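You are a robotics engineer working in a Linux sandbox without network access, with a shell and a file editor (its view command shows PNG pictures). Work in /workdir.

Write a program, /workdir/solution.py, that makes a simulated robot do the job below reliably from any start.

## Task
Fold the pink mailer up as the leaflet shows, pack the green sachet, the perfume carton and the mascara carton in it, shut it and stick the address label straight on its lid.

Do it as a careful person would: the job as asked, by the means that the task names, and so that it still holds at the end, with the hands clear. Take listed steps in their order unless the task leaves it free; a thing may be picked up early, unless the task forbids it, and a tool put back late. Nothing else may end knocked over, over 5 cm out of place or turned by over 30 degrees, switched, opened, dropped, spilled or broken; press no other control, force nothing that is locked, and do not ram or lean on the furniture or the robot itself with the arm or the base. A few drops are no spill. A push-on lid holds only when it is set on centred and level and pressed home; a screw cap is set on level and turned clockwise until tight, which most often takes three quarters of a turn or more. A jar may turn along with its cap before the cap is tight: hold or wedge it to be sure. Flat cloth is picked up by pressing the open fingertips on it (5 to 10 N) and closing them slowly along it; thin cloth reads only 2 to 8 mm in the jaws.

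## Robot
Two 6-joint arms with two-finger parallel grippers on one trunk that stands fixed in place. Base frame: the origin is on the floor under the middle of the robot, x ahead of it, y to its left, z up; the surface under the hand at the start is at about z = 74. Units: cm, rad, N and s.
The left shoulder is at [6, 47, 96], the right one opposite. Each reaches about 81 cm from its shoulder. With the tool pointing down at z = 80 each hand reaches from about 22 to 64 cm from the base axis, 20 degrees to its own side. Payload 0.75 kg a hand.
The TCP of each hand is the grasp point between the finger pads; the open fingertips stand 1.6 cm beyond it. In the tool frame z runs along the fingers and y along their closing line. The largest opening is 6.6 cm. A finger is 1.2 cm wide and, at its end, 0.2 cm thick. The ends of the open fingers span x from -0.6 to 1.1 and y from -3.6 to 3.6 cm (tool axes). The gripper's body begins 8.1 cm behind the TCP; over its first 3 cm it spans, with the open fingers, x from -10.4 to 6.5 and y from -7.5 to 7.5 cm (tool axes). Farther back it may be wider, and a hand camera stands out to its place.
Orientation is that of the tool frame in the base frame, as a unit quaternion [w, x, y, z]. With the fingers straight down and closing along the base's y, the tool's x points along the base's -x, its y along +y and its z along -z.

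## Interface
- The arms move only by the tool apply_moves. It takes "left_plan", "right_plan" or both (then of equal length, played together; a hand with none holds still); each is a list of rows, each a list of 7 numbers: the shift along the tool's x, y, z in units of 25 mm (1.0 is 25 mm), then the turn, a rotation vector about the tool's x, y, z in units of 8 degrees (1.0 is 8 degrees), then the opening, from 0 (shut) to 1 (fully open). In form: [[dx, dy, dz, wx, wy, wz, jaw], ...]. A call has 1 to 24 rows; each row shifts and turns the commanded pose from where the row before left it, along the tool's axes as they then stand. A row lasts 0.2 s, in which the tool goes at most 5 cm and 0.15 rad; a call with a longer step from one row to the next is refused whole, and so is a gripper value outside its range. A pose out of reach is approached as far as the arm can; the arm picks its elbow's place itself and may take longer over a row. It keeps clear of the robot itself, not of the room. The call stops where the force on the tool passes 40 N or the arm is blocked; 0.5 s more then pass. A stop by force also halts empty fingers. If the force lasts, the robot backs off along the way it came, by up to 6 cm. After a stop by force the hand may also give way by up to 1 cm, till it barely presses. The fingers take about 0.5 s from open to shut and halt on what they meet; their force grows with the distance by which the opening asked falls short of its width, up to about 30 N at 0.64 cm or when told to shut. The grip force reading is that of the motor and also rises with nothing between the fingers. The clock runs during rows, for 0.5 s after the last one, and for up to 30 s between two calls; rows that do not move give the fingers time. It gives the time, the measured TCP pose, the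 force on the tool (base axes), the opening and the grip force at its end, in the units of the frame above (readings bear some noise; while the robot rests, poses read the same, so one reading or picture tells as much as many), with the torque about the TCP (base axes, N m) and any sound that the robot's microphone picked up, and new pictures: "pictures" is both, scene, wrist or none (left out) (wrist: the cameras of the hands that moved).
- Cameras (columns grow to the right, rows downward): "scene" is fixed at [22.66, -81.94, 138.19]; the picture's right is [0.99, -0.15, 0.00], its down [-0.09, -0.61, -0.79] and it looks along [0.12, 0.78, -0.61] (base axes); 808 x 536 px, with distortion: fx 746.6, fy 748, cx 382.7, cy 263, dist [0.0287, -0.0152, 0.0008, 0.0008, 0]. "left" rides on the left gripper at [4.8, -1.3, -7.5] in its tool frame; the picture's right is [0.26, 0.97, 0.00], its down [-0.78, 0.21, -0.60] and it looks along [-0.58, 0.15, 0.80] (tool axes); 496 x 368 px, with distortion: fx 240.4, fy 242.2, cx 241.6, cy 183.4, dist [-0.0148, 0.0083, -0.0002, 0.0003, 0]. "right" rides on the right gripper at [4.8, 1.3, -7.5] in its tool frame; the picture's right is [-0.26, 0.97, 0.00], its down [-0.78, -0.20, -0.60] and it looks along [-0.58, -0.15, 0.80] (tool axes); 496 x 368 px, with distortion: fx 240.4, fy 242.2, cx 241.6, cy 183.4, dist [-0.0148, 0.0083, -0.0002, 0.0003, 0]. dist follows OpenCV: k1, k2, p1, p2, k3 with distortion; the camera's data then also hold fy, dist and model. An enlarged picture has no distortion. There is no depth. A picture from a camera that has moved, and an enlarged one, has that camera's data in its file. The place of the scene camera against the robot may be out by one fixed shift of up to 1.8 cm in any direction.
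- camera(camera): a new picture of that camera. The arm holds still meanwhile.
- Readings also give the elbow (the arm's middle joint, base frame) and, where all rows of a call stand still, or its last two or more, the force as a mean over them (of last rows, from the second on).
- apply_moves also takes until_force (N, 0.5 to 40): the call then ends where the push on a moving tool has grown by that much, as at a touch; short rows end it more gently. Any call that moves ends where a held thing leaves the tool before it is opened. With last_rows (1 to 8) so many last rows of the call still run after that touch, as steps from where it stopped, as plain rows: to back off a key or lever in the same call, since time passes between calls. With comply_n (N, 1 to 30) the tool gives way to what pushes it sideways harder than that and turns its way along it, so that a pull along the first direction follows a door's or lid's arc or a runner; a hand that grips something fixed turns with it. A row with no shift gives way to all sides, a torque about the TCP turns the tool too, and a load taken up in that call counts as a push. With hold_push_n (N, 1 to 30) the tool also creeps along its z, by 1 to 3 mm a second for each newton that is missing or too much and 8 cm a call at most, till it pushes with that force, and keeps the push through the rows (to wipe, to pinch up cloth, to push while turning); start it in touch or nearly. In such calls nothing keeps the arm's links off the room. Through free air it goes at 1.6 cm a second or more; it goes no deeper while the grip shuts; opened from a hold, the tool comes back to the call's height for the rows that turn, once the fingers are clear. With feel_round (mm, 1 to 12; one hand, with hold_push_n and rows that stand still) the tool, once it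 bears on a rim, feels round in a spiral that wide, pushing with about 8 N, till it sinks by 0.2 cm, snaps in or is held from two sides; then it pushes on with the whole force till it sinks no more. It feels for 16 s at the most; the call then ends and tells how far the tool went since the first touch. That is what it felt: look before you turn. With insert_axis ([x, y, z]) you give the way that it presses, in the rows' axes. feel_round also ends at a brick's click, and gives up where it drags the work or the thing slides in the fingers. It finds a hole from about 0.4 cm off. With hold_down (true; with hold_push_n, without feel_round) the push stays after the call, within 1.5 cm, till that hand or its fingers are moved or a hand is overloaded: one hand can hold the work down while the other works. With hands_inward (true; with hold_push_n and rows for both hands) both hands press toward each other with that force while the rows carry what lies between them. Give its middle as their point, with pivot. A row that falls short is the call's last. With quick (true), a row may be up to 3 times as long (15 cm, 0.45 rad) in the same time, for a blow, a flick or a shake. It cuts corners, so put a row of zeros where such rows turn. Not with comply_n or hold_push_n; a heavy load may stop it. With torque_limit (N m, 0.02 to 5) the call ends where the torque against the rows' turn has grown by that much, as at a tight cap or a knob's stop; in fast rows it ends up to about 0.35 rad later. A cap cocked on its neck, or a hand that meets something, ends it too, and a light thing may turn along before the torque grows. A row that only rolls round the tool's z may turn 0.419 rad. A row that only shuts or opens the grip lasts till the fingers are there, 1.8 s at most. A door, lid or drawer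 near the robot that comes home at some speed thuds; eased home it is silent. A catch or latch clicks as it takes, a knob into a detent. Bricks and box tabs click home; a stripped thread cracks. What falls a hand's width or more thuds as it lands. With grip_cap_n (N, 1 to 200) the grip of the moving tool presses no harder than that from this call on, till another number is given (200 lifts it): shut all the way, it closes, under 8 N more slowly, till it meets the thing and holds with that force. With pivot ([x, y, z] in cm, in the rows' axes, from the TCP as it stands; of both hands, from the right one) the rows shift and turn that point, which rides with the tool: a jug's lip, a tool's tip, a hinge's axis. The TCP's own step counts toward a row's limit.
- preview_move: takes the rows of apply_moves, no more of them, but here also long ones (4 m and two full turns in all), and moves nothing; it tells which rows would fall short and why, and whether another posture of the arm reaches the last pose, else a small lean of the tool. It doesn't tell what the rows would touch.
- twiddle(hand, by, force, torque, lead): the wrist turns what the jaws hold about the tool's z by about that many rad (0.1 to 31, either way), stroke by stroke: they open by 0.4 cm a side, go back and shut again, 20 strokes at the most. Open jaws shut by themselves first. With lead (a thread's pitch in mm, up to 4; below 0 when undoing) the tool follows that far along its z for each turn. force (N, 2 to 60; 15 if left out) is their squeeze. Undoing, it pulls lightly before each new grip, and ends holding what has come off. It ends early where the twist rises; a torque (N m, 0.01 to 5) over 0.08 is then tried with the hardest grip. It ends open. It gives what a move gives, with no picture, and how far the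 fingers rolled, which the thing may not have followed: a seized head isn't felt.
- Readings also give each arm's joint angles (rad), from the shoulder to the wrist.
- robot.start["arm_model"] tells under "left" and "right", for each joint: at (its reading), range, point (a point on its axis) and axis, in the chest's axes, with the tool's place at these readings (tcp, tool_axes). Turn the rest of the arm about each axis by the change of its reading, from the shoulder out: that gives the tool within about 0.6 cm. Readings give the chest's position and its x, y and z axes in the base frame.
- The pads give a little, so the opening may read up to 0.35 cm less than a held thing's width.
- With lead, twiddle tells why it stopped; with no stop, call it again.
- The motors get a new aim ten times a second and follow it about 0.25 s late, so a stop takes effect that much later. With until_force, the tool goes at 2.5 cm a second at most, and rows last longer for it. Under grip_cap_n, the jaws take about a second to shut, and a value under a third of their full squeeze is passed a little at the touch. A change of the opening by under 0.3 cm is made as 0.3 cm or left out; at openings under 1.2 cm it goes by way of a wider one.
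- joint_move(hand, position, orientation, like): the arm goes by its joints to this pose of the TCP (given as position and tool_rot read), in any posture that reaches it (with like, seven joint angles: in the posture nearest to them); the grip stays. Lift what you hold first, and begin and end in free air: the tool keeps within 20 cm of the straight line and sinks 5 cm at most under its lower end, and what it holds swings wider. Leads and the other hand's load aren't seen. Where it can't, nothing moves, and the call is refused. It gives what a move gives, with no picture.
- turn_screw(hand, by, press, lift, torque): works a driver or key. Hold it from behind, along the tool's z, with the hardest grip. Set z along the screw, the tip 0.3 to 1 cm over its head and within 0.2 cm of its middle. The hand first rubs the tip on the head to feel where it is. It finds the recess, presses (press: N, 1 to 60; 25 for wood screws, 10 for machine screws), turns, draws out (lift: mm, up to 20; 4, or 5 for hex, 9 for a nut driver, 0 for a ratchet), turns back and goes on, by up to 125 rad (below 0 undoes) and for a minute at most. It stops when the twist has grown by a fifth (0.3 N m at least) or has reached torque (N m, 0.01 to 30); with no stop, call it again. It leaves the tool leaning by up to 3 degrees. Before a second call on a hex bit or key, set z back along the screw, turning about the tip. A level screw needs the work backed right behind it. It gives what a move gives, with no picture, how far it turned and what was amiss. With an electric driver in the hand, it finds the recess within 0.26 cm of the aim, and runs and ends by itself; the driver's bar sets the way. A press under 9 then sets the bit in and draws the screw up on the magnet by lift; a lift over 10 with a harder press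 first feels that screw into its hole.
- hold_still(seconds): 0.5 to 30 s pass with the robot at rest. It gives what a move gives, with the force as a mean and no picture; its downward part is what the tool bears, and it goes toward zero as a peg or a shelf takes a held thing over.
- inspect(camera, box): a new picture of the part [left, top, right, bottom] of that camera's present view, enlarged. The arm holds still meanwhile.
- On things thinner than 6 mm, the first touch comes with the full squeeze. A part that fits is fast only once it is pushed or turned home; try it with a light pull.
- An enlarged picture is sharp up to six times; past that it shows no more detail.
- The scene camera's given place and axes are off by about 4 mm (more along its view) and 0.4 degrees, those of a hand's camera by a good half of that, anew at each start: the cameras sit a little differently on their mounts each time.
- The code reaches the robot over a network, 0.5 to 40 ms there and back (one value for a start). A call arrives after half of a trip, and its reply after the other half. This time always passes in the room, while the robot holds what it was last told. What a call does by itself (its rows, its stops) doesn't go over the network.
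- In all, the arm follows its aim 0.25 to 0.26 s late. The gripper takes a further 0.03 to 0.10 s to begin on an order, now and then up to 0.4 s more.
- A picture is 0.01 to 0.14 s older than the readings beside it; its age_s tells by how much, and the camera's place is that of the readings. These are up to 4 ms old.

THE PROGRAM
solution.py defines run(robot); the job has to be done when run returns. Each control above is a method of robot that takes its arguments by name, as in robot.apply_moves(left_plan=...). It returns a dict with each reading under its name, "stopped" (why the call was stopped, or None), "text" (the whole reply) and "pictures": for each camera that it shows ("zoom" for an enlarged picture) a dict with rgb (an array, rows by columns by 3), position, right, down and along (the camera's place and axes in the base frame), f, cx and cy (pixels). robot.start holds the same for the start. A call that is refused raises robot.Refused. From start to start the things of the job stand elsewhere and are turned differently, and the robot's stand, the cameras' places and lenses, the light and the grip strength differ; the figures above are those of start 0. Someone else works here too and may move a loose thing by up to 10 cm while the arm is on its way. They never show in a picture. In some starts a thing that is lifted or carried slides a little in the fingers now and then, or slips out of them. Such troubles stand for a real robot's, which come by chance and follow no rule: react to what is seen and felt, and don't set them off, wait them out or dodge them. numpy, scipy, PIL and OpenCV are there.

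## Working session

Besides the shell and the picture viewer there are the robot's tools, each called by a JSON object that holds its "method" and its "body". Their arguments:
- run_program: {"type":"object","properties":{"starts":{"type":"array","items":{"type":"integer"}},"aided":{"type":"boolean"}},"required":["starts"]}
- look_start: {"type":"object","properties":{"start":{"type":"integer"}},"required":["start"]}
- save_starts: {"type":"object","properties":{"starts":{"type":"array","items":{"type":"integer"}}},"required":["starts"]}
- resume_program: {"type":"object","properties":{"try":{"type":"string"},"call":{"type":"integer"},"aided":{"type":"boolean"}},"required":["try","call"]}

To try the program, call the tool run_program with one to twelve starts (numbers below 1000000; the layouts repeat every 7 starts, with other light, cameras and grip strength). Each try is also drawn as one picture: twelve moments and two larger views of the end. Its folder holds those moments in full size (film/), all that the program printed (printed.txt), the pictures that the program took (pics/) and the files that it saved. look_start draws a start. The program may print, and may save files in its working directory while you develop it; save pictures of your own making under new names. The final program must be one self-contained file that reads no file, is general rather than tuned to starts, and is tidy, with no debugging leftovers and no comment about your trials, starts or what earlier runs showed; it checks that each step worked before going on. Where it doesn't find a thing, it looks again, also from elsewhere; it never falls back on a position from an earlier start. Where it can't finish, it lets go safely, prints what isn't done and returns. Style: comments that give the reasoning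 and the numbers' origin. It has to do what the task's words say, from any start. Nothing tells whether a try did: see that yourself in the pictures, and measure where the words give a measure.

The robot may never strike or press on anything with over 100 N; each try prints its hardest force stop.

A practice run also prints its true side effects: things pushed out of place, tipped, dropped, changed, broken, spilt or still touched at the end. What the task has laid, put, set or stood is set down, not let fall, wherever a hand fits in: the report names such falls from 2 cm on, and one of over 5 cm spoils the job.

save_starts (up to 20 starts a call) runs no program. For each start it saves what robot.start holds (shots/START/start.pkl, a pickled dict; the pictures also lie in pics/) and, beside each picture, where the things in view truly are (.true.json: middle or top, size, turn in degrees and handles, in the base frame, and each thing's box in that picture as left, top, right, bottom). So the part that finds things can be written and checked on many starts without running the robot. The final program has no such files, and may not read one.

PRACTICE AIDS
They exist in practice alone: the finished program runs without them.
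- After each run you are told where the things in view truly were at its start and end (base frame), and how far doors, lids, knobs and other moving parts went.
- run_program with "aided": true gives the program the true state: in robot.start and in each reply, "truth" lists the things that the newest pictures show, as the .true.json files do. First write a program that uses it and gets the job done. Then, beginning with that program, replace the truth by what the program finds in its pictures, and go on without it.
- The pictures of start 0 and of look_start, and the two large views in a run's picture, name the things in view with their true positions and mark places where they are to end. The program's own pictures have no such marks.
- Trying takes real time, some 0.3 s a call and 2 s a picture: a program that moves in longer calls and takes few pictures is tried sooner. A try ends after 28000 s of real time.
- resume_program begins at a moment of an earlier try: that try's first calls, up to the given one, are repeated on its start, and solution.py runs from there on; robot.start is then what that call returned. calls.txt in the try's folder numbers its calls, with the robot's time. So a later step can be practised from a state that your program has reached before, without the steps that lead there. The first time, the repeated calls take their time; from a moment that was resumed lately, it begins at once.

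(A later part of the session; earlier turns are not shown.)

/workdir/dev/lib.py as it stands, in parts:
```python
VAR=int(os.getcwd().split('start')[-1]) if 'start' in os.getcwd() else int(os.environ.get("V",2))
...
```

```bash
cd /workdir/dev; cat lib.py e4.py e3.py sim.py mk.sh mont.py v0.py; ls ../runs
```

```text
VAR=int(os.getcwd().split('start')[-1]) if 'start' in os.getcwd() else int(os.environ.get("V",2))
def other(h): return HANDS[h=='left']
def press(b,h,place,lean,F=16,jaw=0):
    u,v=place
    return [b.at(h,(u,v,4),lean,jaw),b.at(h,(u,v,.7),lean,jaw,step=2),b.at(h,(u,v,.3),lean,jaw,push=(0,0,-F),step=1)]
def rise(b,h,dz,step=3):
    w=b.way[h]; return [w._replace(tip=w.tip+(0,0,min(dz,1)),push=np.zeros(3),step=1),w._replace(tip=w.tip+(0,0,dz),push=np.zeros(3),step=step)]
def both(b,*a,**k): return {h:[b.at(h,*a,**k)] for h in HANDS}
def drag(b,goal,span=8):
    lean=(90,25,90)
    b.plan(both(b,(2,span,4),lean,0))
    b.plan({h:press(b,h,(2,span),lean,10)[1:] for h in HANDS})
    x0=b.belief.x[:3].copy()
    for t in np.linspace(0,1,5)[1:]:
        x=x0+(goal-x0)*t; fr=vec(x[0],x[1],74),rz(x[2]); d=(goal-x0)[:2]
        b.plan(both(b,(2,span,.3),lean,0,push=(0,0,-10),step=1.2,frame=fr))
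    b.pause(1); b.plan({h:rise(b,h,3) for h in HANDS}); b.expect(goal); b.play(); b.sync()
def pry(b,u,hv,L,stages,W,F=3.5,G=7,step=.5):
    b.plan(both(b,(u,hv+L+1,4),W,1,1)); b.play(); b.sync()
    b.plan(both(b,(u,hv+L+1,.4),W,1,1,step=2))
    b.plan(both(b,(u,hv+L+.6,0.05),W,1,1,push=(0,0,-2),step=1))
    b.plan(both(b,(u,hv+L,0.05),W,1,1,push=(0,-F,-2),step=.3)); b.pause(1)
    for aa in stages:
        for a in rad(aa): b.plan(both(b,(u,hv+L*np.cos(a),L*np.sin(a)),W,1,1,push=I(deg(a),(0,3,10),(F,F,G))*vec(0,-np.cos(a)**.5,-np.sin(a)),step=step))
        b.play()
    b.plan(both(b,(u,hv+L*np.cos(a)+1.2,L*np.sin(a)+1.5),W,1,1,step=1.5)); b.play('both'); b.sync()
def wall_at(b,h,e,s,v,a,lean,jaw=1,off=.3,finger=1,**k):
    a=rad(a); return b.at(h,(e*(5.66+s*np.cos(a)+off*np.sin(a)),v,.15+s*np.sin(a)-off*np.cos(a)),lean,jaw,finger,**k)
I=np.interp
def creep(b):
    pry(b,8.5,8.98,5.24,((6,12,20,30,40,50),),(90,20,90))
    h='left';o='right'; u,hv,r=8.3,8.98,3.8; W=(90,45,90)
    def arc(a,off=.25,step=1.3,lean=W):
        a=rad(a); return b.at(h,(u,hv+r*np.cos(a)+off*np.sin(a),.15+r*np.sin(a)-off*np.cos(a)),lean,1,1,step=step)
    b.plan({h:[b.at(h,(u,hv+8,7),W,1,1),b.at(h,(u,hv+6.5,1),W,1,1)],o:[b.way[o]._replace(tip=b.way[o].tip+(0,0,3))]+press(b,o,(7.5,3),(90,40,90),14)}); b.play()
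    b.plan({h:[arc(15)]})
    for hold in(0,2,6,20):
        b.plan({h:[arc(a) for a in(35,60,85)]}); b.play()
        if hold: b.call('hold_still',seconds=hold); print('held',hold,angles(b.true))
        b.plan({h:[arc(a,step=3) for a in(60,25)]}); b.play()
    b.mark('crept')
    V=(90,20,90)
    b.plan({h:[b.at(h,(u,hv+8,3),W,1,1),b.at(h,(u,hv+7,8),V,0),b.at(h,(u,hv-1,7),V,0),b.at(h,(u,hv-.3,4),V,0)]}); b.play()
    def back(a,step=1.3):
        a=rad(a); return b.at(h,(u,hv+r*np.cos(a)-.3*np.sin(a),.15+r*np.sin(a)+.2*np.cos(a)),(90,I(a,(0,1),(10,-10)),90),0,step=step)
    for low in (35,15,0):
        b.plan({h:[back(a) for a in np.linspace(75,low,4)]}); b.play(); b.plan({h:[back(a,3) for a in (45,80)]}); b.play()
def front(b):
    h='left';o='right'; v=3; L=6.24; W=(0,12,-90); H=(90,35,90); F=5
    b.plan({h:[b.at(h,(-4,8,10),(45,10,0),1),b.at(h,(-12.9,v,4),W,1,-1)],o:[b.at(o,(4,-v,5),H,0)]}); b.play('both'); b.sync()
    b.plan({h:[b.at(h,(-12.9,v,.4),W,1,-1,step=2),b.at(h,(-12.5,v,.05),W,1,-1,push=(0,0,-2),step=1)],o:press(b,o,(4,-v),H,14)[1:]})
    b.plan({h:[b.at(h,(-11.9,v,.05),W,1,-1,push=(F,0,-2),step=.3)],o:[b.at(o,(4,-v,.3),H,0,push=(-F+2,0,-14))]}); b.pause(1); b.play()
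    for aa in((2,4,6,9,12,16,20),(30,40),(50,58)):
        for a in rad(aa):
            f=I(deg(a),(0,8),(F,{9:8,2:12}.get(VAR,8)))*vec(np.cos(a)**.5,0,-np.sin(a))
            b.plan({h:[b.at(h,(-5.66-L*np.cos(a),v,L*np.sin(a)),W,1,-1,push=f,step=.5)],o:[b.at(o,(4,-v,.3),H,0,push=(-f[0]+2,0,-18))]})
        b.play()
    b.plan({h:[b.at(h,(-11.5,v,6),W,1,-1,step=1.5)],o:rise(b,o,2)}); b.expect(F=26); b.play('both'); b.sync(); b.mark('front1')
    if not OFFLINE and b.ang('front')<12: return
    r=max(b.ang('front'),20); v=4; W=(0,13,-90)
    b.plan({h:[b.at(h,(-5.66-L*np.cos(rad(r))-1,v,4.5),W,1,-1),b.at(h,(-5.66-L*np.cos(rad(r))-.6,v,L*np.sin(rad(r))-1.7),W,1,-1,step=2)],o:[b.at(o,(3,6,2.5),H,0)]+press(b,o,(3,6),H,14)[1:]}); b.play()
    for aa in((r,r+15),(60,75)):
        for a in rad(aa): b.plan({h:[b.at(h,(-5.66-(L-.2)*np.cos(a)+.45,v,L*np.sin(a)-1.7),W,1,-1,step=1)]})
        b.expect(F=aa[-1]); b.play()
    def go(aa,step=1):
        for a in aa: b.plan({h:[wall_at(b,h,-1,4.5,v,a,W,jaw=I(a,(115,150),(1,.3)),off=.2,step=step,finger=-1)]})
    for aa in((90,105),(120,135),(150,160),(170,)):
        go(aa); b.expect(F=aa[-1]); b.play('both' if aa[-1]==170 else None)
    go((150,120,90,70),3); b.expect(F=85); b.play('both'); b.mark('front2')
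def back(b):
    h='left';o='right'; H=(10,38,-90)
    pry(b,18.4,8.18,5.37,((3,6,9,12,16,20),(30,40)),(85,25,90),4,{16:7,23:10}.get(VAR,7)); b.mark('wings'); b.expect(Lw=20,Rw=20)
    if not OFFLINE and b.ang('left wing')<10: return
    u=14.6; s=u-5.66; lean=lambda a:(90,I(a,(0,40),(56,64)),90-.9*a)
    b.plan({h:[b.at(h,(u,16,4),lean(0),1,1),b.at(h,(u,14,.5),lean(0),1,1,step=2),b.at(h,(u,9.7,.1),lean(0),1,1,step=1.2)],o:[b.way[o]._replace(tip=b.way[o].tip+(0,0,3))]+[b.at(o,(5,8,8),(40,10,0),0),b.at(o,(0,5,8),(10,15,-90),0)]+press(b,o,(-4.3,4),H,14)}); b.play()
    for aa in((8,16,25),(40,55),(70,80)):
        b.plan({h:[wall_at(b,h,1,s,9.7,a,lean(a),off=0,step=1.5) for a in aa]}); b.expect(B=aa[-1]); b.play()
    b.plan({h:[wall_at(b,h,1,s,9.7,a,lean(a),off=0,step=3) for a in (55,22)]+[wall_at(b,h,1,s,16,22,lean(22),off=0,step=3)]}); b.expect(B=33); b.play('both'); b.sync(); b.mark('back1')
    r=max(b.ang('back'),25); lean=lambda a:(I(a,(30,90),(100,92)),I(a,(30,100,140),(66,64,55)),90-min(a,90))
    b.plan({h:[wall_at(b,h,1,4.6,16,r,lean(r),off=1),wall_at(b,h,1,4.6,7.3,r,lean(r),off=1,step=1.5)]}); b.play()
    def go(aa,step=1):
        for a in aa: b.plan({h:[wall_at(b,h,1,4.6,7.3,a,lean(a),off=I(a,(100,160),(.2,.55)),step=step)]})
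    for aa in((r+10,60,75),(90,105),(115,123)):
        go(aa); b.expect(B=aa[-1]); b.play()
    b.plan({o:[rise(b,o,1)[0],b.at(o,(-6,5,2),H,0),b.at(o,(-6,18,6),(10,25,-90),0)]}); b.play('both')
    for aa in((140,150),(160,)):
        go(aa); b.expect(B=aa[-1]); b.play('both' if aa[-1]==160 else None)
    go((140,120,90,70),2); b.expect(B=80); b.play('both'); b.mark('back2')
def run(robot):
    b=Dev(robot); b.start(); b.mark('cal')
    {2:front,9:front,16:back,23:back}[int(os.environ.get('V',VAR))](b)
def wall_at(b,h,e,s,v,a,lean,jaw=1,off=.3,**k):
    a=rad(a); return b.at(h,(e*(5.66+s*np.cos(a)+off*np.sin(a)),v,.15+s*np.sin(a)-off*np.cos(a)),lean,jaw,1,**k)
def run(robot):
    b=Dev(robot); h='left'; o=other(h); b.expect(Lfe=24,Rfe=23,Lbe=28,Rbe=31)
    W=(90,55,90); s=3.6; u=-5.66-s
    b.plan({h:[b.at(h,(0,14,10),(95,55,90),1),b.at(h,(u,17,5),W,1,1)],o:[b.at(o,(3,3,6),(90,35,90),0)]}); b.play('both'); b.sync()
    b.plan({h:[b.at(h,(u,15.5,.6),W,1,1,step=2),b.at(h,(u,13,.25),W,1,1,step=1.5),b.at(h,(u,9.9,.05),W,1,1,step=1.)],o:press(b,o,(3,3),(90,35,90),14)[1:]}); b.play()
    lean=lambda a:(np.interp(a,(60,120),(90,70)),np.interp(a,(20,60,100),(55,35,15)),np.interp(a,(60,120),(90,110)))
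    def go(aa,**k):
        for a in aa: b.plan({h:[wall_at(b,h,-1,np.interp(a,(0,60),(s,4.4)),np.interp(a,(10,50),(9.8,6.8)),a,lean(a),off=np.interp(a,(0,90,170),(.15,.65,.2)),step=1,**k)]})
    for aa in((10,20,30),(45,60),(75,90),(100,110),(120,135),(150,160),(170,)):
        go(aa); b.expect(F=aa[-1]); b.play('both' if aa[-1] in(30,110,170) else None)
    b.mark('over')
    for a in (140,110,85,70): b.plan({h:[wall_at(b,h,-1,4.4,6.8,a,lean(max(a,100)),off=.7,step=3)]})
    b.expect(F=85); b.play('both')
    go((100,120,140,155,170)); b.expect(F=170); b.play()
    b.call('hold_still',seconds=25); print('held',angles(b.true))
    for a in (140,110,85,70): b.plan({h:[wall_at(b,h,-1,4.4,6.8,a,lean(max(a,100)),off=.7,step=3)]})
    b.expect(F=85); b.play('both'); b.mark('front')
"""offline check: python dev/sim.py script.py [layout] ; prints reach, singularity and clearances of every play()"""
import sys,json,glob
for f in ('p1_motion','p2_model','p3_view','p4_belief','p5_rig','d_truth','d_dev'): exec(open(f'/workdir/dev/{f}.py').read())
def boxes(jaw):
    B={'rail':((-3.6,-7.5,-10.3),(2.5,7.5,-7.5)),'cube':((2.5,-2.4,-9.2),(6.2,2.4,-6.8)),'brkt':((-11.5,-2.5,-14),(-6.5,2.5,-9.5)),'arm':((-6.5,-1.5,-15),(-3,1.5,-12)),'motor':((-3.3,-3.3,-22),(3.3,3.3,-10))}
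    for s in(1,-1):
        for z0,z1,hx,y in((-1.5,-.3,1.15,1.25),(-2.8,-1.5,1.5,1.75),(-4,-2.8,1.9,2.15),(-7.5,-4,2.5,2.5)):
            a,b=sorted((s*(3.3*jaw+.2),s*(3.3*jaw+y))); B[f'fin{s}{z0}']=((.2-hx,a,z0),(.2+hx,b,z1))
    return B
def cloud(lo,hi,d=1.0): return np.array(list(product(*[np.linspace(a,b,max(2,int((b-a)/d)+1)) for a,b in zip(lo,hi)])))
def sdf(P,lo,hi):
    q=np.abs(P-(vec(*lo)+hi)/2)-(vec(*hi)-lo)/2; return (norm(np.maximum(q,0),axis=1)+np.minimum(q.max(1),0)).min()
GRID=[]
for o,(n,off) in zip(OUTLINE,SIDES):
    g=cloud(o.min(0),o.max(0),.6); g=g[(g@n.T>=off-.02).all(1)]; GRID.append(np.r_[np.unique(g,axis=0),o])
OBS={'stand':cloud((10,-50,80),(17.5,50,83.3),2),'block':cloud((26,-40,76.4),(54,-26.5,76.4),2),'cartons':cloud((29,-39,78.1),(44,-28,78.1),1.5),'sachet':cloud((45,-37,76),(51,-29,82.4),1.5),'feeder':cloud((31,32,74),(54,46,81.5),2),'leaflet':cloud((66,-20,74),(66,20,74),2)}
class Fake:
    class Refused(Exception): pass
    def __init__(s): s.start=pickle.load(open('/workdir/shots/2/start.pkl','rb'))
class Sim(Dev):
    def __init__(s,robot):
        super().__init__(robot); s.track={h:[] for h in HANDS}; s.t=0; s.true[:3]=[float(a) for a in (sys.argv[2].split(',') if len(sys.argv)>2 else (36,2,0))]; s.true[2]=rad(s.true[2]); s.sync()
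    def start(s):
        s.plan({h:[s.at(h,(4,12,14),(90,60,170),1)] for h in HANDS}); s.play()
    def mark(s,n): print('==',n,'t %.0f'%s.t)
    def add_row(s,h,tip,R,jaw,push):
        super().add_row(h,tip,R,jaw,push); s.track[h]+=[(tip,R,jaw,s.q[h])]*(len(s.rows[h])-len(s.track[h]))
    def pause(s,n):
        super().pause(n)
        for h in HANDS: w=s.way[h]; s.track[h]+=[(w.tip,w.R,w.jaw,s.q[h])]*(len(s.rows[h])-len(s.track[h]))
    def call(s,*a,**k): return {'stopped':None,'text':''}
    def play(s,*a,**k):
        n=len(s.rows['left']); s.t+=n*.2+.5*np.ceil(n/24); R,t=placed(s.true); before=getattr(s,'shape',s.true.copy()); s.shape=s.true.copy()
        out={}
        def note(key,d,i):
            if d<out.get(key,(9,))[0]: out[key]=(d,i)
        for i in sorted(set(list(range(0,n,2))+[n-1])) if n else []:
            for h in HANDS:
                tip,A,jaw,q=s.track[h][i]; p=tip-A@TIP; Bx=boxes(jaw); loc=lambda P:(P-p)@A
                note(h[0]+' q5',abs(q[4])*3,i); note(h[0]+' reach',60-norm(p-HAND*A[:,2]-SHOULDER[h])-1,i); note(h[0]+' q46',(3.05-max(abs(q[3]),abs(q[5])))*3,i)
                if i: note(h[0]+' qdot',3-10*abs(q-s.track[h][i-1][3]).max()+1,i)
                o=HANDS[h=='left']; t2,A2,j2,_=s.track[o][i]; other=np.concatenate([cloud(*b,2) for b in boxes(j2).values()])@A2.T+t2-A2@TIP
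                for nm,(lo,hi) in Bx.items():
                    nm=nm[:3] if nm[:3]=='fin' else nm
                    note(f'{h[0]} {nm}-table',(cloud(lo,hi,99)@A.T+p)[:,2].min()-74+(.6 if nm=='fin' else 0),i)
                    if h=='left': note(f'l {nm}-other',sdf(loc(other),lo,hi),i)
                    for on,P in OBS.items(): note(f'{h[0]} {nm}-{on}',sdf(loc(P),lo,hi),i)
                    if i==n-1 or s.whole:
                        for j in range(17):
                            if abs(R[j,2,2])<.999 or t[j,2]>75: note(f'{h[0]} {nm}-{SHORT[NAMES[j]]}',sdf(loc(GRID[j]@R[j].T+t[j]),lo,hi)-.15,i)
        print(f'{sys._getframe(1).f_code.co_name}:{sys._getframe(1).f_lineno} rows {n}',' '.join(f'[{k} {d:.1f}@{i}]' for k,(d,i) in out.items() if d<0.8))
        s.rows={h:[] for h in HANDS}; s.track={h:[] for h in HANDS}
    whole=False
    def expect(s,pose=None,**k):
        for n,a in k.items(): s.true[5+[SHORT[x] for x in NAMES].index(n)]=rad(a)
        if pose is not None: s.true[:3]=pose
Dev.expect=lambda s,*a,**k:None
Dev=Sim; OFFLINE=True
exec(compile(open(sys.argv[1]).read(),'script','exec')); run(Fake())
#!/bin/bash
# dev build: parts + aided harness + script
cd /workdir/dev; cat p1_motion.py p2_model.py p3_view.py p4_belief.py p5_rig.py d_truth.py d_dev.py > ../solution.py
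echo "Dev.expect=lambda s,*a,**k:None; OFFLINE=False" >> ../solution.py; cat "$@" >> ../solution.py
import sys,cv2,numpy as np,glob
# usage: mont.py cols width files...
cols=int(sys.argv[1]); W=int(sys.argv[2]); ims=[]
for f in sys.argv[3:]:
    i=cv2.imread(f); h=int(i.shape[0]*W/i.shape[1]); i=cv2.resize(i,(W,h),interpolation=cv2.INTER_AREA)
    cv2.putText(i,f.split('/')[-1][:-4],(3,12),0,0.4,(0,255,255),1); ims.append(i)
rows=[]
for k in range(0,len(ims),cols):
    r=ims[k:k+cols]; H=max(i.shape[0] for i in r)
    r=[np.pad(i,((0,H-i.shape[0]),(0,0),(0,0))) for i in r]; r+= [np.zeros((H,W,3),np.uint8)]*(cols-len(r)); rows.append(np.hstack(r))
cv2.imwrite('/workdir/dev/m.png',np.vstack(rows))
import sys,glob,json,pickle,time
exec(open('/workdir/dev/p1_motion.py').read()); exec(open('/workdir/dev/p2_model.py').read())
np.set_printoptions(precision=2, suppress=True, linewidth=170)
def loadpic(f):
    d=json.load(open(f.replace('.png','.json'))); d={k:np.array(v) if isinstance(v,list) else v for k,v in d.items()}
    d['rgb']=cv2.imread(f)[:,:,::-1].copy(); return d
exec(open('/workdir/dev/p3_view.py').read()); exec(open('/workdir/dev/p4_belief.py').read())
TN={'front wall':'front','back wall':'back','lid':'lid','tuck flap':'flap'}
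for h in HANDS: TN.update({h+' outer wall':h+' outer',h+' wall top':h+' top',h+' inner wall':h+' inner',h+' front ear':h+' front ear',h+' back ear':h+' back ear',h+' lid wing':h+' wing'})
def truth_state(T,st=None):
    st=np.zeros(22) if st is None else st.copy()
    D={t['name']:t for t in T}
    for n,t in D.items():
        if n[12:] in TN: st[5+INDEX[TN[n[12:]]]]=rad(t['now'])
        elif 'now' in t: print('unknown',n)
    if 'pink mailer' in D:
        m=D['pink mailer']; st[:4]=*m['centre'][:2],rad(m['yaw']+90),0
        A=[np.zeros(2)];B=[m['centre'][:2]]
        R,t=placed(np.r_[0,0,0,0,0,0,st[6:]])
        for n,x in D.items():
            if n[12:] in TN:
                i=INDEX[TN[n[12:]]]
                if 'ear' in n or 'wing' in n: continue
                A.append((R[i]@HINGE[i]+t[i])[:2]);B.append(x['pivot'][:2])
        if len(A)>4 and m['tilt']<1:
            A=np.array(A)@[1,1j];B=np.array(B)@[1,1j]
            y=np.angle(((B-B.mean())*np.conj(A-A.mean())).sum()); c=B.mean()-np.exp(1j*y)*A.mean(); st[:3]=c.real,c.imag,y
    return st
def draw(view,state,z=2,off=True):
    im=cv2.resize(view.rgb[:,:,::-1],None,fx=z,fy=z,interpolation=cv2.INTER_CUBIC)
    R,t=placed(state); k,P,px,n,g=rims_seen(view,state,R,t)
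    if len(k)==0: return im
    o,occ=find_edges(view,px,n,np.full(len(k),3.0))
    for p,oo,c in zip(px,o,occ):
        cv2.circle(im,tuple(np.round(((p+.5)*z-.5)*8).astype(int)),10,(255,128,0) if c else (0,0,255) if np.isnan(oo) else (0,255,0),-1,cv2.LINE_AA,3)
    return im
def pnp(view,state,pos=1.5,ang=0.07):
    """free camera; returns residual info"""
    e0,A0=view.eye.copy(),view.axes.copy(); R,t=placed(state)
    # coarse: rotate camera to maximise silhouette agreement
    best=None
    k,P,px,n,g=rims_seen(view,state,R,t); out=np.einsum('nij,nj->ni',R[RIM_PANEL[k]],RIM_OUT[k])
    m=cv2.GaussianBlur((view.pink*2.-1).astype(np.float32)*(view.robot==0),(0,0),3)
    for a in np.arange(-7,7.1,1):
      for b in np.arange(-7,7.1,1):
        for c in np.arange(-6,6.1,3):
            view.axes=A0@rotv(rad([a,b,c])); p,_=view.project(P); ok=view.inside(p)
            s=((view.sample((p-4*n)[None],m)-view.sample((p+4*n)[None],m))[0]*ok).sum()
            if best is None or s>best[0]: best=(s,view.axes)
    view.axes=best[1]
    W=np.diag([1/pos**2]*3+[1/ang**2]*3)
    for reach in (12,10,8,6,4,3,2.5,2.5,2.5):
        k,P,px,n,g=rims_seen(view,state,R,t)
        o,occ=find_edges(view,px,n,np.full(len(k),float(reach))); ok=~np.isnan(o)
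        J=-np.c_[g,np.cross(P-view.eye,g)][ok]; r=o[ok]; d=np.zeros(6)
        x=np.r_[view.eye-e0,logr(view.axes@A0.T)]
        for it in range(4):
            w=1/(1+((r-J@d)/(reach/4))**2)
            H=J.T@(J*w[:,None])+W; d=np.linalg.solve(H,J.T@(w*r)-W@x)
        view.eye=view.eye+d[:3]; view.axes=rotv(d[3:])@view.axes
    return dict(k=k[ok],r=r-J@d,g=g[ok],n=ok.sum(),N=(~occ).sum(),cov=np.linalg.inv(H),e0=e0,A0=A0)

def views_of(r,names=('scene','left','right')):
    return [View(p,*((c,read_joints(r,c)) if c in HANDS else ())) for c,p in r['pictures'].items() if c in names]
002_start3
003_start0
004_start3
005_start3
006_start2
007_start4
008_start2
009_start2
010_start2
011_start2
012_start2
013_start2
014_start2
015_start2
016_start2
016_start6
017_start2
017_start9
018_start2
019_start2
020_start16
020_start2
020_start9
021_start16
021_start2
021_start23
021_start9
022_start2
022_start9
```

View /workdir/start0/pics/000_scene.png

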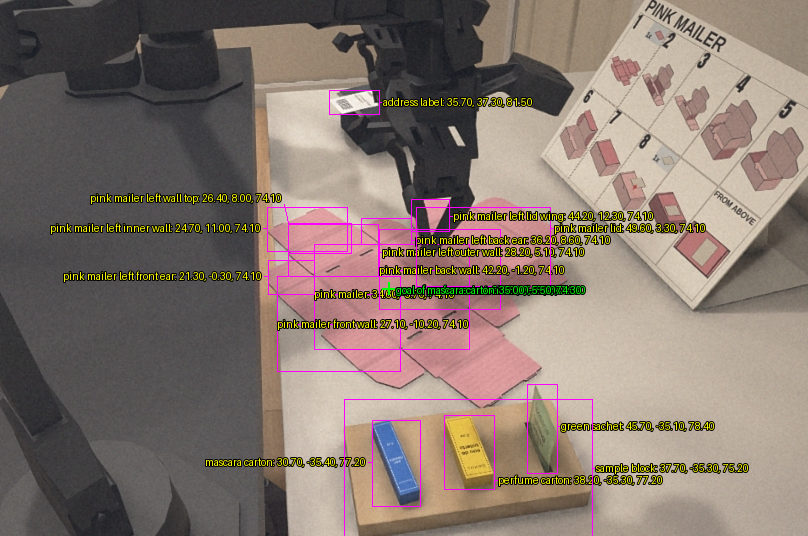

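```bash
cd /workdir/dev; sed -i 's/^STIFFNESS = .*/STIFFNESS = vec(80, 260, 185, 37, 75, 37)/' p1_motion.py
python - <<'E'
s=open('e4.py').read()
s=s.replace("H=(90,35,90); F=5","H=(90,35,90); F={9:11}.get(VAR,8)").replace("{9:8,2:12}.get(VAR,8)","{9:15}.get(VAR,11)")
s=s.replace("(85,25,90),4,{16:7,23:10}.get(VAR,7))","(85,25,90),{23:11}.get(VAR,8),{23:15}.get(VAR,11))")
open('e6.py','w').write(s)
E
cat lib.py e6.py > _s.py; V=9 python sim.py _s.py 37,-1.5,5;  V=16 python sim.py _s.py 37,-1.5,5; ./mk.sh _s.py; cat ../runs/021_start9/printed.txt | cut -c1-200
```

```text
start:24 rows 14 
== cal t 3
front:50 rows 26 
front:52 rows 8 [l rail-stand 0.4@2]
front:57 rows 7 
front:57 rows 6 
front:57 rows 5 
front:58 rows 4 
== front1 t 18
front:61 rows 6 
front:64 rows 4 [l fin-F -0.1@3]
front:64 rows 5 [l fin-F -0.0@4]
front:68 rows 3 
front:68 rows 2 
front:68 rows 3 
front:68 rows 1 
front:69 rows 4 
== front2 t 28
start:24 rows 14 
== cal t 3
pry:19 rows 11 
pry:25 rows 12 
pry:25 rows 4 [r reach 0.7@3]
pry:26 rows 2 
== wings t 11
back:75 rows 24 [l fin-table 0.8@12] [r qdot 0.4@18] [l fin-Lw -0.2@23]
back:77 rows 4 [l fin-Lw 0.1@3]
back:77 rows 4 [l fin-Lw 0.7@3]
back:77 rows 4 
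back:78 rows 10 
== back1 t 23
back:80 rows 9 [l motor-feeder 0.6@2] [l rail-Lw 0.6@8] [l fin-B 0.5@8] [l fin-Lid 0.7@8] [l fin-Lbe -0.4@8] [l fin-Lw 0.7@8]
back:84 rows 7 [l rail-Lw 0.4@6] [l fin-B 0.1@6] [l fin-Lid 0.4@6] [l fin-Lbe 0.0@6] [l fin-Lw 0.3@6]
back:84 rows 4 [l rail-Lw 0.5@3] [l fin-B 0.5@3] [l fin-Lbe 0.4@3]
back:84 rows 2 [l rail-Lw 0.5@1] [l fin-B 0.7@1] [l fin-Lbe 0.5@1] [l fin-Lw -0.1@1]
back:85 rows 7 [r rail-stand 0.8@2] [l rail-Lw 0.5@6] [l fin-B 0.7@6] [l fin-Lbe 0.5@6] [l fin-Lw -0.1@6]
back:87 rows 3 [l fin-Lbe 0.8@2] [l fin-Lw -0.8@2]
back:87 rows 1 [l fin-Lid 0.1@0] [l fin-Lw -0.6@0]
back:88 rows 7 [l rail-Lw 0.3@6] [l fin-Lbe 0.7@6]
== back2 t 35
1 2.5 l 4.0 13.2 16.0 F 6 -7 -1 w6.6; r 4.1 12.8 16.1 F -3 1 1 w6.6;  | 37.0 -1.5 5.1
2 5.8 l 3.9 12.0 14.2 F 2 0 2 w6.6; r 3.9 11.9 14.0 F 1 -1 3 w6.6;  | 37.0 -1.5 5.1
shift [0.62 0.35 0.01]
== mark cal call 2 t 5.8
3 11.3 l -8.9 3.8 5.7 F -2 8 2 w6.6; r 4.1 -3.1 5.1 F -6 6 3 w0.0;  | 37.0 -1.5 5.1
4 12.2 l -9.6 3.1 5.0 F -3 8 1 w6.6;  | 37.0 -1.5 5.0
5 14.4 l -8.4 3.1 0.8 F -14 8 5 w6.6; r 4.0 -2.7 0.2 F 2 2 18 w0.0;  | 37.2 -1.5 5.0
  !! ['stopped in row 2 (right hand): the force on the tool passed its limit at 40 N (the readings are from after the stop); the commanded pose is now the measured one']
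6 15.3 l -8.2 3.2 0.9 F -0 1 -0 w6.6; r 4.2 -2.9 0.5 F 4 -3 -1 w0.0;  | 37.7 -1.6 4.1
Traceback (most recent call last):
  File "solution.py", line 748, in run
    {2:front,9:front,16:back,23:back}[int(os.environ.get('V',VAR))](b)
    ~~~~~~~~~~~~~~~~~~~~~~~~~~~~~~~~~~~~~~~~~~~~~~~~~~~~~~~~~~~~~~~^^^
  File "solution.py", line 714, in front
    b.play()
    ~~~~~~^^
  File "solution.py", line 578, in play
    raise Blocked(reply["stopped"])
<run_path>.Blocked: stopped in row 2 (right hand): the force on the tool passed its limit at 40 N (the readings are from after the stop); the commanded pose is now the measured one
```

{"method": "run_program", "body": {"starts": [2,9,16,23], "aided": true}}

```text
start 2: the program ran to its end; ended at 22 s after 9 calls; force stops 0; side effects: none; picture: runs/023_start2/film.png
truly, at the start (base frame, cm): pink mailer middle [37.0, -1.5, 74.1], turned -85.0 degrees; green sachet middle [46.6, -34.2, 78.4], turned -90.0 degrees; pink mailer inside top [37.4, -1.5, 74.3], turned -85.0 degrees; perfume carton middle [39.1, -34.2, 77.2], turned -87.0 degrees; mascara carton middle [31.6, -34.2, 77.2], turned -81.0 degrees; address label middle [38.8, 37.5, 81.5], turned -105.0 degrees; pink mailer left outer wall middle [35.8, 10.9, 74.1], turned to -0.0 degrees (shut 90.0, open 0.0); pink mailer left front ear middle [27.3, 9.2, 74.1], turned to -0.0 degrees (shut 90.0, open 0.0); pink mailer front wall middle [28.2, -2.3, 74.1], turned to 0.0 degrees (shut 90.0, open 0.0); pink mailer left wall top middle [35.5, 14.4, 74.1], turned to 0.0 degrees (shut 90.0, open 0.0); pink mailer left back ear middle [44.6, 10.7, 74.1], turned to 0.0 degrees (shut 90.0, open 0.0); pink mailer back wall middle [45.7, -0.7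, 74.1], turned to -0.0 degrees (shut 90.0, open 0.0); pink mailer left inner wall middle [35.2, 17.8, 74.1], turned to 0.0 degrees (shut 90.0, open 0.0); pink mailer right outer wall middle [38.1, -14.0, 74.1], turned to -0.0 degrees (shut 90.0, open 0.0); pink mailer right front ear middle [29.4, -13.7, 74.1], turned to -0.0 degrees (shut 90.0, open 0.0); pink mailer left lid wing middle [53.4, 10.5, 74.1], turned to 0.0 degrees (shut 90.0, open 0.0)
truly, at the end (base frame, cm): pink mailer middle [36.9, -1.5, 74.1], turned -85.0 degrees; green sachet middle [46.6, -34.2, 78.4], turned -90.0 degrees; pink mailer inside top [37.3, -1.5, 74.3], turned -85.0 degrees; perfume carton middle [39.1, -34.2, 77.2], turned -87.0 degrees; mascara carton middle [31.6, -34.2, 77.2], turned -81.0 degrees; address label middle [38.8, 37.5, 81.5], turned -105.0 degrees; pink mailer back wall middle [45.6, -0.8, 74.2], turned to 0.0 degrees (shut 90.0, open 0.0); pink mailer front wall middle [28.1, -2.3, 74.4], turned to 3.9 degrees (shut 90.0, open 0.0); pink mailer left back ear middle [44.5, 10.7, 74.2], turned to 0.0 degrees (shut 90.0, open 0.0); pink mailer left front ear middle [27.3, 9.2, 74.4], turned to 0.0 degrees (shut 90.0, open 0.0); pink mailer left outer wall middle [35.8, 10.9, 74.2], turned to 0.1 degrees (shut 90.0, open 0.0); pink mailer lid middle [54.2, 0.0, 74.2], turned to -0.0 degrees (shut 90.0, open 0.0); pink mailer right back ear middle [46.5, -12.2, 74.2], turned to 0.0 degrees (shut 90.0, open 0.0); pink mailer left wall top middle [35.5, 14.4, 74.2], turned to -0.0 degrees (shut 90.0, open 0.0); pink mailer right outer wall middle [37.9, -14.0, 74.2], turned to 0.0 degrees (shut 90.0, open 0.0); pink mailer left lid wing middle [53.4, 10.5, 74.2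], turned to -0.0 degrees (shut 90.0, open 0.0)
truly, parts that move: pink mailer left outer wall turns from 90 (shut) to 0 (open) degrees: -0 at the start, -0 to 0.2 on the way, 0.1 at the end; pink mailer left front ear turns from 90 (shut) to 0 (open) degrees: -0 at the start, -0 to -0 on the way, 0 at the end; pink mailer front wall turns from 90 (shut) to 0 (open) degrees: 0 at the start, 0 to 12.2 on the way, 3.9 at the end; pink mailer left wall top turns from 90 (shut) to 0 (open) degrees: 0 at the start, 0 to 0 on the way, -0 at the end; pink mailer left back ear turns from 90 (shut) to 0 (open) degrees: 0 at the start, 0 to 0 on the way, 0 at the end; pink mailer back wall turns from 90 (shut) to 0 (open) degrees: -0 at the start, -0 to 0.1 on the way, 0 at the end; pink mailer left inner wall turns from 90 (shut) to 0 (open) degrees: 0 at the start, 0 to 0 on the way, 0 at the end; pink mailer right outer wall turns from 90 (shut) to 0 (open) degrees: -0 at the start, -0 to -0 on the way, 0 at the end
1 3.0 l 3.9 13.0 16.0 F 6 -6 -1 w6.6; r 4.0 13.1 16.0 F -7 4 -0 w6.6;  | 37.0 -1.5 5.1
2 6.3 l 3.9 12.0 14.2 F 1 -1 2 w6.6; r 3.9 11.9 14.0 F 1 -2 2 w6.6;  | 37.0 -1.5 5.1
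shift [0.44 0.42 0.01]
== mark cal call 2 t 6.3
3 11.8 l -8.0 4.6 6.4 F -2 9 -0 w6.6; r 4.1 -2.9 4.8 F -4 4 2 w0.0;  | 37.0 -1.5 5.1
4 12.9 l -9.6 3.0 4.9 F -2 9 1 w6.6;  | 37.0 -1.5 5.1
5 15.0 l -8.6 3.1 0.8 F -12 11 4 w6.6; r 4.0 -2.7 0.1 F 3 3 19 w0.0;  | 37.0 -1.5 5.2
6 16.9 l -8.5 3.1 2.1 F -11 -3 -7 w6.6; r 4.0 -2.7 0.2 F 1 7 23 w0.0; F=12 | 37.0 -1.5 5.2
7 18.6 l -3.5 4.9 4.1 F -1 1 -3 w6.6; r 4.0 -2.7 0.2 F 1 6 24 w0.0; F=4 | 37.0 -1.5 5.1
8 20.2 l -3.2 4.7 4.9 F -2 2 -4 w6.6; r 4.0 -2.7 0.2 F 2 5 25 w0.0; F=4 | 37.0 -1.5 5.1
9 21.7 l -8.4 3.1 6.6 F 3 -9 -2 w6.6; r 4.0 -2.9 1.9 F 8 -5 -5 w0.0; F=4 | 36.9 -1.5 5.0
== mark front1 call 9 t 21.7

start 9: the program ran to its end; ended at 21 s after 9 calls; force stops 0; side effects: none; picture: runs/023_start9/film.png
truly, at the start (base frame, cm): pink mailer middle [37.0, -1.5, 74.1], turned -85.0 degrees; green sachet middle [46.6, -34.2, 78.4], turned -90.0 degrees; pink mailer inside top [37.4, -1.5, 74.3], turned -85.0 degrees; perfume carton middle [39.1, -34.2, 77.2], turned -87.0 degrees; mascara carton middle [31.6, -34.2, 77.2], turned -81.0 degrees; address label middle [38.8, 37.5, 81.5], turned -105.0 degrees; pink mailer left outer wall middle [35.8, 10.9, 74.1], turned to -0.0 degrees (shut 90.0, open 0.0); pink mailer left front ear middle [27.3, 9.2, 74.1], turned to -0.0 degrees (shut 90.0, open 0.0); pink mailer left wall top middle [35.5, 14.4, 74.1], turned to 0.0 degrees (shut 90.0, open 0.0); pink mailer front wall middle [28.2, -2.3, 74.1], turned to 0.0 degrees (shut 90.0, open 0.0); pink mailer left back ear middle [44.6, 10.7, 74.1], turned to 0.0 degrees (shut 90.0, open 0.0); pink mailer right inner wall middle [38.7, -20.9, 74.1], turned to 0.0 degrees (shut 90.0, open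 0.0); pink mailer right wall top middle [38.4, -17.4, 74.1], turned to 0.0 degrees (shut 90.0, open 0.0); pink mailer back wall middle [45.7, -0.7, 74.1], turned to -0.0 degrees (shut 90.0, open 0.0); pink mailer left inner wall middle [35.2, 17.8, 74.1], turned to 0.0 degrees (shut 90.0, open 0.0); pink mailer right outer wall middle [38.1, -14.0, 74.1], turned to -0.0 degrees (shut 90.0, open 0.0)
truly, at the end (base frame, cm): pink mailer middle [36.8, -1.5, 74.1], turned -85.0 degrees; green sachet middle [46.6, -34.2, 78.4], turned -90.0 degrees; pink mailer inside top [37.2, -1.5, 74.3], turned -85.0 degrees; perfume carton middle [39.1, -34.2, 77.2], turned -87.0 degrees; mascara carton middle [31.6, -34.2, 77.2], turned -81.0 degrees; address label middle [38.8, 37.5, 81.5], turned -105.0 degrees; pink mailer back wall middle [45.6, -0.7, 74.2], turned to 0.0 degrees (shut 90.0, open 0.0); pink mailer front wall middle [28.1, -2.3, 74.4], turned to 4.8 degrees (shut 90.0, open 0.0); pink mailer left back ear middle [44.3, 10.7, 74.2], turned to 0.0 degrees (shut 90.0, open 0.0); pink mailer left front ear middle [27.1, 9.1, 74.4], turned to 0.0 degrees (shut 90.0, open 0.0); pink mailer left outer wall middle [35.6, 10.9, 74.2], turned to 0.0 degrees (shut 90.0, open 0.0); pink mailer lid middle [54.2, 0.1, 74.2], turned to -0.0 degrees (shut 90.0, open 0.0); pink mailer right back ear middle [46.5, -12.1, 74.2], turned to 0.0 degrees (shut 90.0, open 0.0); pink mailer left wall top middle [35.3, 14.4, 74.2], turned to -0.0 degrees (shut 90.0, open 0.0); pink mailer right front ear middle [29.3, -13.8, 74.4], turned to -0.0 degrees (shut 90.0, open 0.0); pink mailer right outer wall middle [38.0, -14.0, 74.2], turned to 0.0 degrees (shut 90.0, open 0.0)
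truly, parts that move: pink mailer left outer wall turns from 90 (shut) to 0 (open) degrees: -0 at the start, -0 to -0 on the way, 0 at the end; pink mailer left front ear turns from 90 (shut) to 0 (open) degrees: -0 at the start, -0 to -0 on the way, 0 at the end; pink mailer left wall top turns from 90 (shut) to 0 (open) degrees: 0 at the start, 0 to 0 on the way, -0 at the end; pink mailer front wall turns from 90 (shut) to 0 (open) degrees: 0 at the start, 0 to 22.3 on the way, 4.8 at the end; pink mailer left back ear turns from 90 (shut) to 0 (open) degrees: 0 at the start, 0 to 0 on the way, 0 at the end; pink mailer right inner wall turns from 90 (shut) to 0 (open) degrees: 0 at the start, 0 to 0 on the way, 0 at the end; pink mailer right wall top turns from 90 (shut) to 0 (open) degrees: 0 at the start, 0 to 0 on the way, 0 at the end; pink mailer back wall turns from 90 (shut) to 0 (open) degrees: -0 at the start, -0 to 0.1 on the way, 0 at the end
1 2.5 l 4.1 13.3 16.1 F 6 -7 -1 w6.6; r 3.9 12.9 16.0 F -7 3 0 w6.6;  | 37.0 -1.5 5.1
2 5.9 l 3.9 12.0 14.2 F 2 0 2 w6.6; r 3.9 11.9 14.0 F 1 -1 3 w6.6;  | 37.0 -1.5 5.1
shift [0.61 0.36 0.01]
== mark cal call 2 t 5.9
3 11.4 l -8.0 4.5 6.5 F -2 8 2 w6.6; r 4.0 -3.0 5.0 F -6 6 3 w0.0;  | 37.0 -1.5 5.1
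4 12.5 l -9.5 3.2 4.9 F -3 8 2 w6.6;  | 37.0 -1.5 5.1
5 14.7 l -8.6 3.3 0.7 F -17 10 4 w6.6; r 4.0 -2.8 0.3 F 4 5 18 w0.0;  | 37.0 -1.5 5.2
6 16.6 l -8.5 3.2 1.8 F -16 -1 -6 w6.6; r 3.9 -2.7 0.2 F 8 4 22 w0.0; F=9 | 37.0 -1.5 5.3
7 18.4 l -8.4 3.2 2.4 F -15 -2 -4 w6.6; r 4.0 -2.7 0.3 F 6 5 21 w0.0; F=15 | 37.1 -1.5 5.3
8 19.9 l -8.1 3.2 3.2 F -17 3 -2 w6.6; r 4.0 -2.7 0.2 F 3 8 22 w0.0; F=22 | 37.1 -1.5 5.3
9 21.4 l -8.7 2.9 5.5 F 2 -9 -3 w6.6; r 3.8 -3.1 2.0 F 7 -5 -4 w0.0; F=5 | 36.8 -1.5 5.4
== mark front1 call 9 t 21.4

start 16: the program ran to its end; ended at 15 s after 6 calls; force stops 0; side effects: none; picture: runs/023_start16/film.png
truly, at the start (base frame, cm): pink mailer middle [37.0, -1.5, 74.1], turned -85.0 degrees; green sachet middle [46.6, -34.2, 78.4], turned -90.0 degrees; pink mailer inside top [37.4, -1.5, 74.3], turned -85.0 degrees; perfume carton middle [39.1, -34.2, 77.2], turned -87.0 degrees; mascara carton middle [31.6, -34.2, 77.2], turned -81.0 degrees; address label middle [38.8, 37.5, 81.5], turned -105.0 degrees; sample block middle [38.6, -34.2, 75.2], turned -90.0 degrees; pink mailer front wall middle [28.2, -2.3, 74.1], turned to 0.0 degrees (shut 90.0, open 0.0); pink mailer left front ear middle [27.3, 9.2, 74.1], turned to -0.0 degrees (shut 90.0, open 0.0); pink mailer right inner wall middle [38.7, -20.9, 74.1], turned to 0.0 degrees (shut 90.0, open 0.0); pink mailer left outer wall middle [35.8, 10.9, 74.1], turned to -0.0 degrees (shut 90.0, open 0.0); pink mailer right wall top middle [38.4, -17.4, 74.1], turned to 0.0 degrees (shut 90.0, open 0.0); pink mailer left wall top middle [35.5, 14.4, 74.1], turned to 0.0 degrees (shut 90.0, open 0.0); pink mailer right front ear middle [29.4, -13.7, 74.1],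 turned to -0.0 degrees (shut 90.0, open 0.0); pink mailer left inner wall middle [35.2, 17.8, 74.1], turned to 0.0 degrees (shut 90.0, open 0.0); pink mailer back wall middle [45.7, -0.7, 74.1], turned to -0.0 degrees (shut 90.0, open 0.0)
truly, at the end (base frame, cm): pink mailer middle [36.6, -1.8, 74.1], turned -86.0 degrees; green sachet middle [46.6, -34.2, 78.4], turned -90.0 degrees; perfume carton middle [39.1, -34.2, 77.2], turned -87.0 degrees; mascara carton middle [31.6, -34.2, 77.2], turned -81.0 degrees; address label middle [38.8, 37.5, 81.5], turned -105.0 degrees; pink mailer left lid wing middle [53.2, 10.0, 74.5], turned to 8.2 degrees (shut 90.0, open 0.0); pink mailer right lid wing middle [54.8, -11.0, 74.4], turned to 5.2 degrees (shut 90.0, open 0.0); pink mailer left back ear middle [44.4, 10.3, 74.2], turned to 0.0 degrees (shut 90.0, open 0.0); pink mailer right back ear middle [46.1, -12.6, 74.2], turned to 0.0 degrees (shut 90.0, open 0.0); pink mailer lid middle [54.0, -0.5, 74.1], turned to -0.0 degrees (shut 90.0, open 0.0); pink mailer tuck flap middle [62.2, 0.1, 74.2], turned to 0.0 degrees (shut 90.0, open 0.0); pink mailer back wall middle [45.4, -1.1, 74.2], turned to 0.0 degrees (shut 90.0, open 0.0); pink mailer left outer wall middle [35.6, 10.6, 74.2], turned to 0.0 degrees (shut 90.0, open 0.0); pink mailer left wall top middle [35.4, 14.1, 74.2], turned to -0.0 degrees (shut 90.0, open 0.0); pink mailer right outer wall middle [37.5, -14.3, 74.2], turned to 0.0 degrees (shut 90.0, open 0.0); pink mailer right wall top middle [37.8, -17.8, 74.2], turned to -0.0 degrees (shut 90.0, open 0.0)
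truly, parts that move: pink mailer front wall turns from 90 (shut) to 0 (open) degrees: 0 at the start, 0 to 0 on the way, 0 at the end; pink mailer left front ear turns from 90 (shut) to 0 (open) degrees: -0 at the start, -0 to -0 on the way, -0 at the end; pink mailer right inner wall turns from 90 (shut) to 0 (open) degrees: 0 at the start, 0 to 0 on the way, 0 at the end; pink mailer left outer wall turns from 90 (shut) to 0 (open) degrees: -0 at the start, -0 to -0 on the way, 0 at the end; pink mailer right wall top turns from 90 (shut) to 0 (open) degrees: 0 at the start, 0 to 0 on the way, -0 at the end; pink mailer left wall top turns from 90 (shut) to 0 (open) degrees: 0 at the start, 0 to 0 on the way, -0 at the end; pink mailer right front ear turns from 90 (shut) to 0 (open) degrees: -0 at the start, -0 to -0 on the way, -0 at the end; pink mailer left inner wall turns from 90 (shut) to 0 (open) degrees: 0 at the start, 0 to 0 on the way, 0 at the end
1 3.0 l 3.9 13.1 16.1 F 1 -2 3 w6.6; r 4.0 13.1 15.9 F -6 4 -0 w6.6;  | 37.0 -1.5 5.1
2 6.5 l 3.8 12.0 14.0 F 2 -1 2 w6.6; r 3.9 11.9 14.0 F 1 -1 2 w6.6;  | 37.0 -1.5 5.1
shift [0.67 0.43 0.  ]
== mark cal call 2 t 6.5
3 9.8 l 18.4 11.5 5.3 F -9 6 2 w6.6; r 18.9 11.7 5.2 F -12 5 1 w6.6;  | 37.0 -1.5 5.1
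4 12.7 l 18.1 10.4 2.0 F -0 11 -4 w6.6; r 18.7 10.8 2.3 F -2 12 -2 w6.6; Lw=8 Rw=12 | 36.8 -1.8 4.8
5 14.0 l 18.1 10.1 3.2 F -2 12 -2 w6.6; r 18.7 10.5 3.2 F -7 15 1 w6.6; Lw=21 Rw=23 | 36.8 -1.8 4.8
6 15.3 l 18.2 10.5 5.6 F 11 -7 -3 w6.6; r 18.6 10.8 5.6 F 11 -5 -3 w6.6; Lw=8 Rw=5 | 36.6 -1.8 4.3
== mark wings call 6 t 15.3

start 23: the program ran to its end; ended at 15 s after 6 calls; force stops 0; side effects: none; picture: runs/023_start23/film.png
truly, at the start (base frame, cm): pink mailer middle [37.0, -1.5, 74.1], turned -85.0 degrees; green sachet middle [46.6, -34.2, 78.4], turned -90.0 degrees; pink mailer inside top [37.4, -1.5, 74.3], turned -85.0 degrees; perfume carton middle [39.1, -34.2, 77.2], turned -87.0 degrees; mascara carton middle [31.6, -34.2, 77.2], turned -81.0 degrees; address label middle [38.8, 37.5, 81.5], turned -105.0 degrees; pink mailer left outer wall middle [35.8, 10.9, 74.1], turned to -0.0 degrees (shut 90.0, open 0.0); pink mailer front wall middle [28.2, -2.3, 74.1], turned to 0.0 degrees (shut 90.0, open 0.0); pink mailer left front ear middle [27.3, 9.2, 74.1], turned to -0.0 degrees (shut 90.0, open 0.0); pink mailer left wall top middle [35.5, 14.4, 74.1], turned to 0.0 degrees (shut 90.0, open 0.0); pink mailer back wall middle [45.7, -0.7, 74.1], turned to -0.0 degrees (shut 90.0, open 0.0); pink mailer left back ear middle [44.6, 10.7, 74.1], turned to 0.0 degrees (shut 90.0, open 0.0); pink mailer left inner wall middle [35.2, 17.8, 74.1], turned to 0.0 degrees (shut 90.0, open 0.0); pink mailer right outer wall middle [38.1, -14.0, 74.1], turned to -0.0 degrees (shut 90.0, open 0.0); pink mailer right front ear middle [29.4, -13.7, 74.1], turned to -0.0 degrees (shut 90.0, open 0.0); pink mailer right back ear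 middle [46.6, -12.2, 74.1], turned to 0.0 degrees (shut 90.0, open 0.0)
truly, at the end (base frame, cm): pink mailer middle [36.4, -1.5, 74.2], turned -86.0 degrees; green sachet middle [46.6, -34.2, 78.4], turned -90.0 degrees; perfume carton middle [39.1, -34.2, 77.2], turned -87.0 degrees; mascara carton middle [31.6, -34.2, 77.2], turned -81.0 degrees; address label middle [38.8, 37.5, 81.5], turned -105.0 degrees; pink mailer right lid wing middle [54.5, -10.9, 74.2], turned to 2.1 degrees (shut 90.0, open 0.0); pink mailer left lid wing middle [53.1, 10.1, 74.5], turned to 7.6 degrees (shut 90.0, open 0.0); pink mailer right back ear middle [45.8, -12.4, 74.2], turned to 0.0 degrees (shut 90.0, open 0.0); pink mailer lid middle [53.8, -0.4, 74.2], turned to -0.0 degrees (shut 90.0, open 0.0); pink mailer tuck flap middle [62.0, 0.2, 74.2], turned to 0.0 degrees (shut 90.0, open 0.0); pink mailer back wall middle [45.2, -0.9, 74.2], turned to -0.0 degrees (shut 90.0, open 0.0); pink mailer left outer wall middle [35.6, 11.0, 74.2], turned to 0.0 degrees (shut 90.0, open 0.0); pink mailer right outer wall middle [37.2, -14.0, 74.2], turned to -0.0 degrees (shut 90.0, open 0.0); pink mailer left wall top middle [35.3, 14.4, 74.2], turned to -0.0 degrees (shut 90.0, open 0.0); pink mailer right wall top middle [37.4, -17.5, 74.2], turned to -0.0 degrees (shut 90.0, open 0.0); pink mailer left inner wall middle [35.1, 17.9, 74.2], turned to -0.0 degrees (shut 90.0, open 0.0)
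truly, parts that move: pink mailer left outer wall turns from 90 (shut) to 0 (open) degrees: -0 at the start, -0 to -0 on the way, 0 at the end; pink mailer front wall turns from 90 (shut) to 0 (open) degrees: 0 at the start, 0 to 0 on the way, 0 at the end; pink mailer left front ear turns from 90 (shut) to 0 (open) degrees: -0 at the start, -0 to -0 on the way, -0 at the end; pink mailer left wall top turns from 90 (shut) to 0 (open) degrees: 0 at the start, 0 to 0 on the way, -0 at the end; pink mailer back wall turns from 90 (shut) to 0 (open) degrees: -0 at the start, -0 to -0 on the way, -0 at the end; pink mailer left back ear turns from 90 (shut) to 0 (open) degrees: 0 at the start, 0 to 0 on the way, 0 at the end; pink mailer left inner wall turns from 90 (shut) to 0 (open) degrees: 0 at the start, 0 to 0 on the way, -0 at the end; pink mailer right outer wall turns from 90 (shut) to 0 (open) degrees: -0 at the start, -0 to -0 on the way, -0 at the end
1 3.0 l 4.0 13.1 16.2 F 6 -7 -1 w6.6; r 4.0 13.0 15.9 F -7 3 0 w6.6;  | 37.0 -1.5 5.1
2 6.3 l 3.9 12.0 14.4 F 1 -1 3 w6.6; r 3.9 11.8 13.9 F 1 -1 2 w6.6;  | 37.0 -1.5 5.1
shift [ 0.67  0.09 -0.  ]
== mark cal call 2 t 6.3
3 9.4 l 18.5 11.5 5.4 F -9 7 2 w6.6; r 18.6 11.5 5.3 F -12 6 2 w6.6;  | 37.0 -1.5 5.1
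4 12.4 l 18.1 10.5 1.9 F 2 14 -3 w6.6; r 18.6 10.7 1.7 F 10 13 -3 w6.6; Lw=5 Rw=4 | 36.7 -1.7 5.1
5 13.7 l 18.1 10.3 2.7 F -4 17 -1 w6.6; r 18.5 10.5 2.7 F -8 19 2 w6.6; Lw=15 Rw=15 | 36.6 -1.6 4.7
6 15.1 l 18.4 10.4 5.8 F 8 -5 -4 w6.6; r 18.5 10.8 5.6 F 5 -2 -3 w6.6; Lw=8 Rw=2 | 36.4 -1.5 3.7
== mark wings call 6 t 15.1
```

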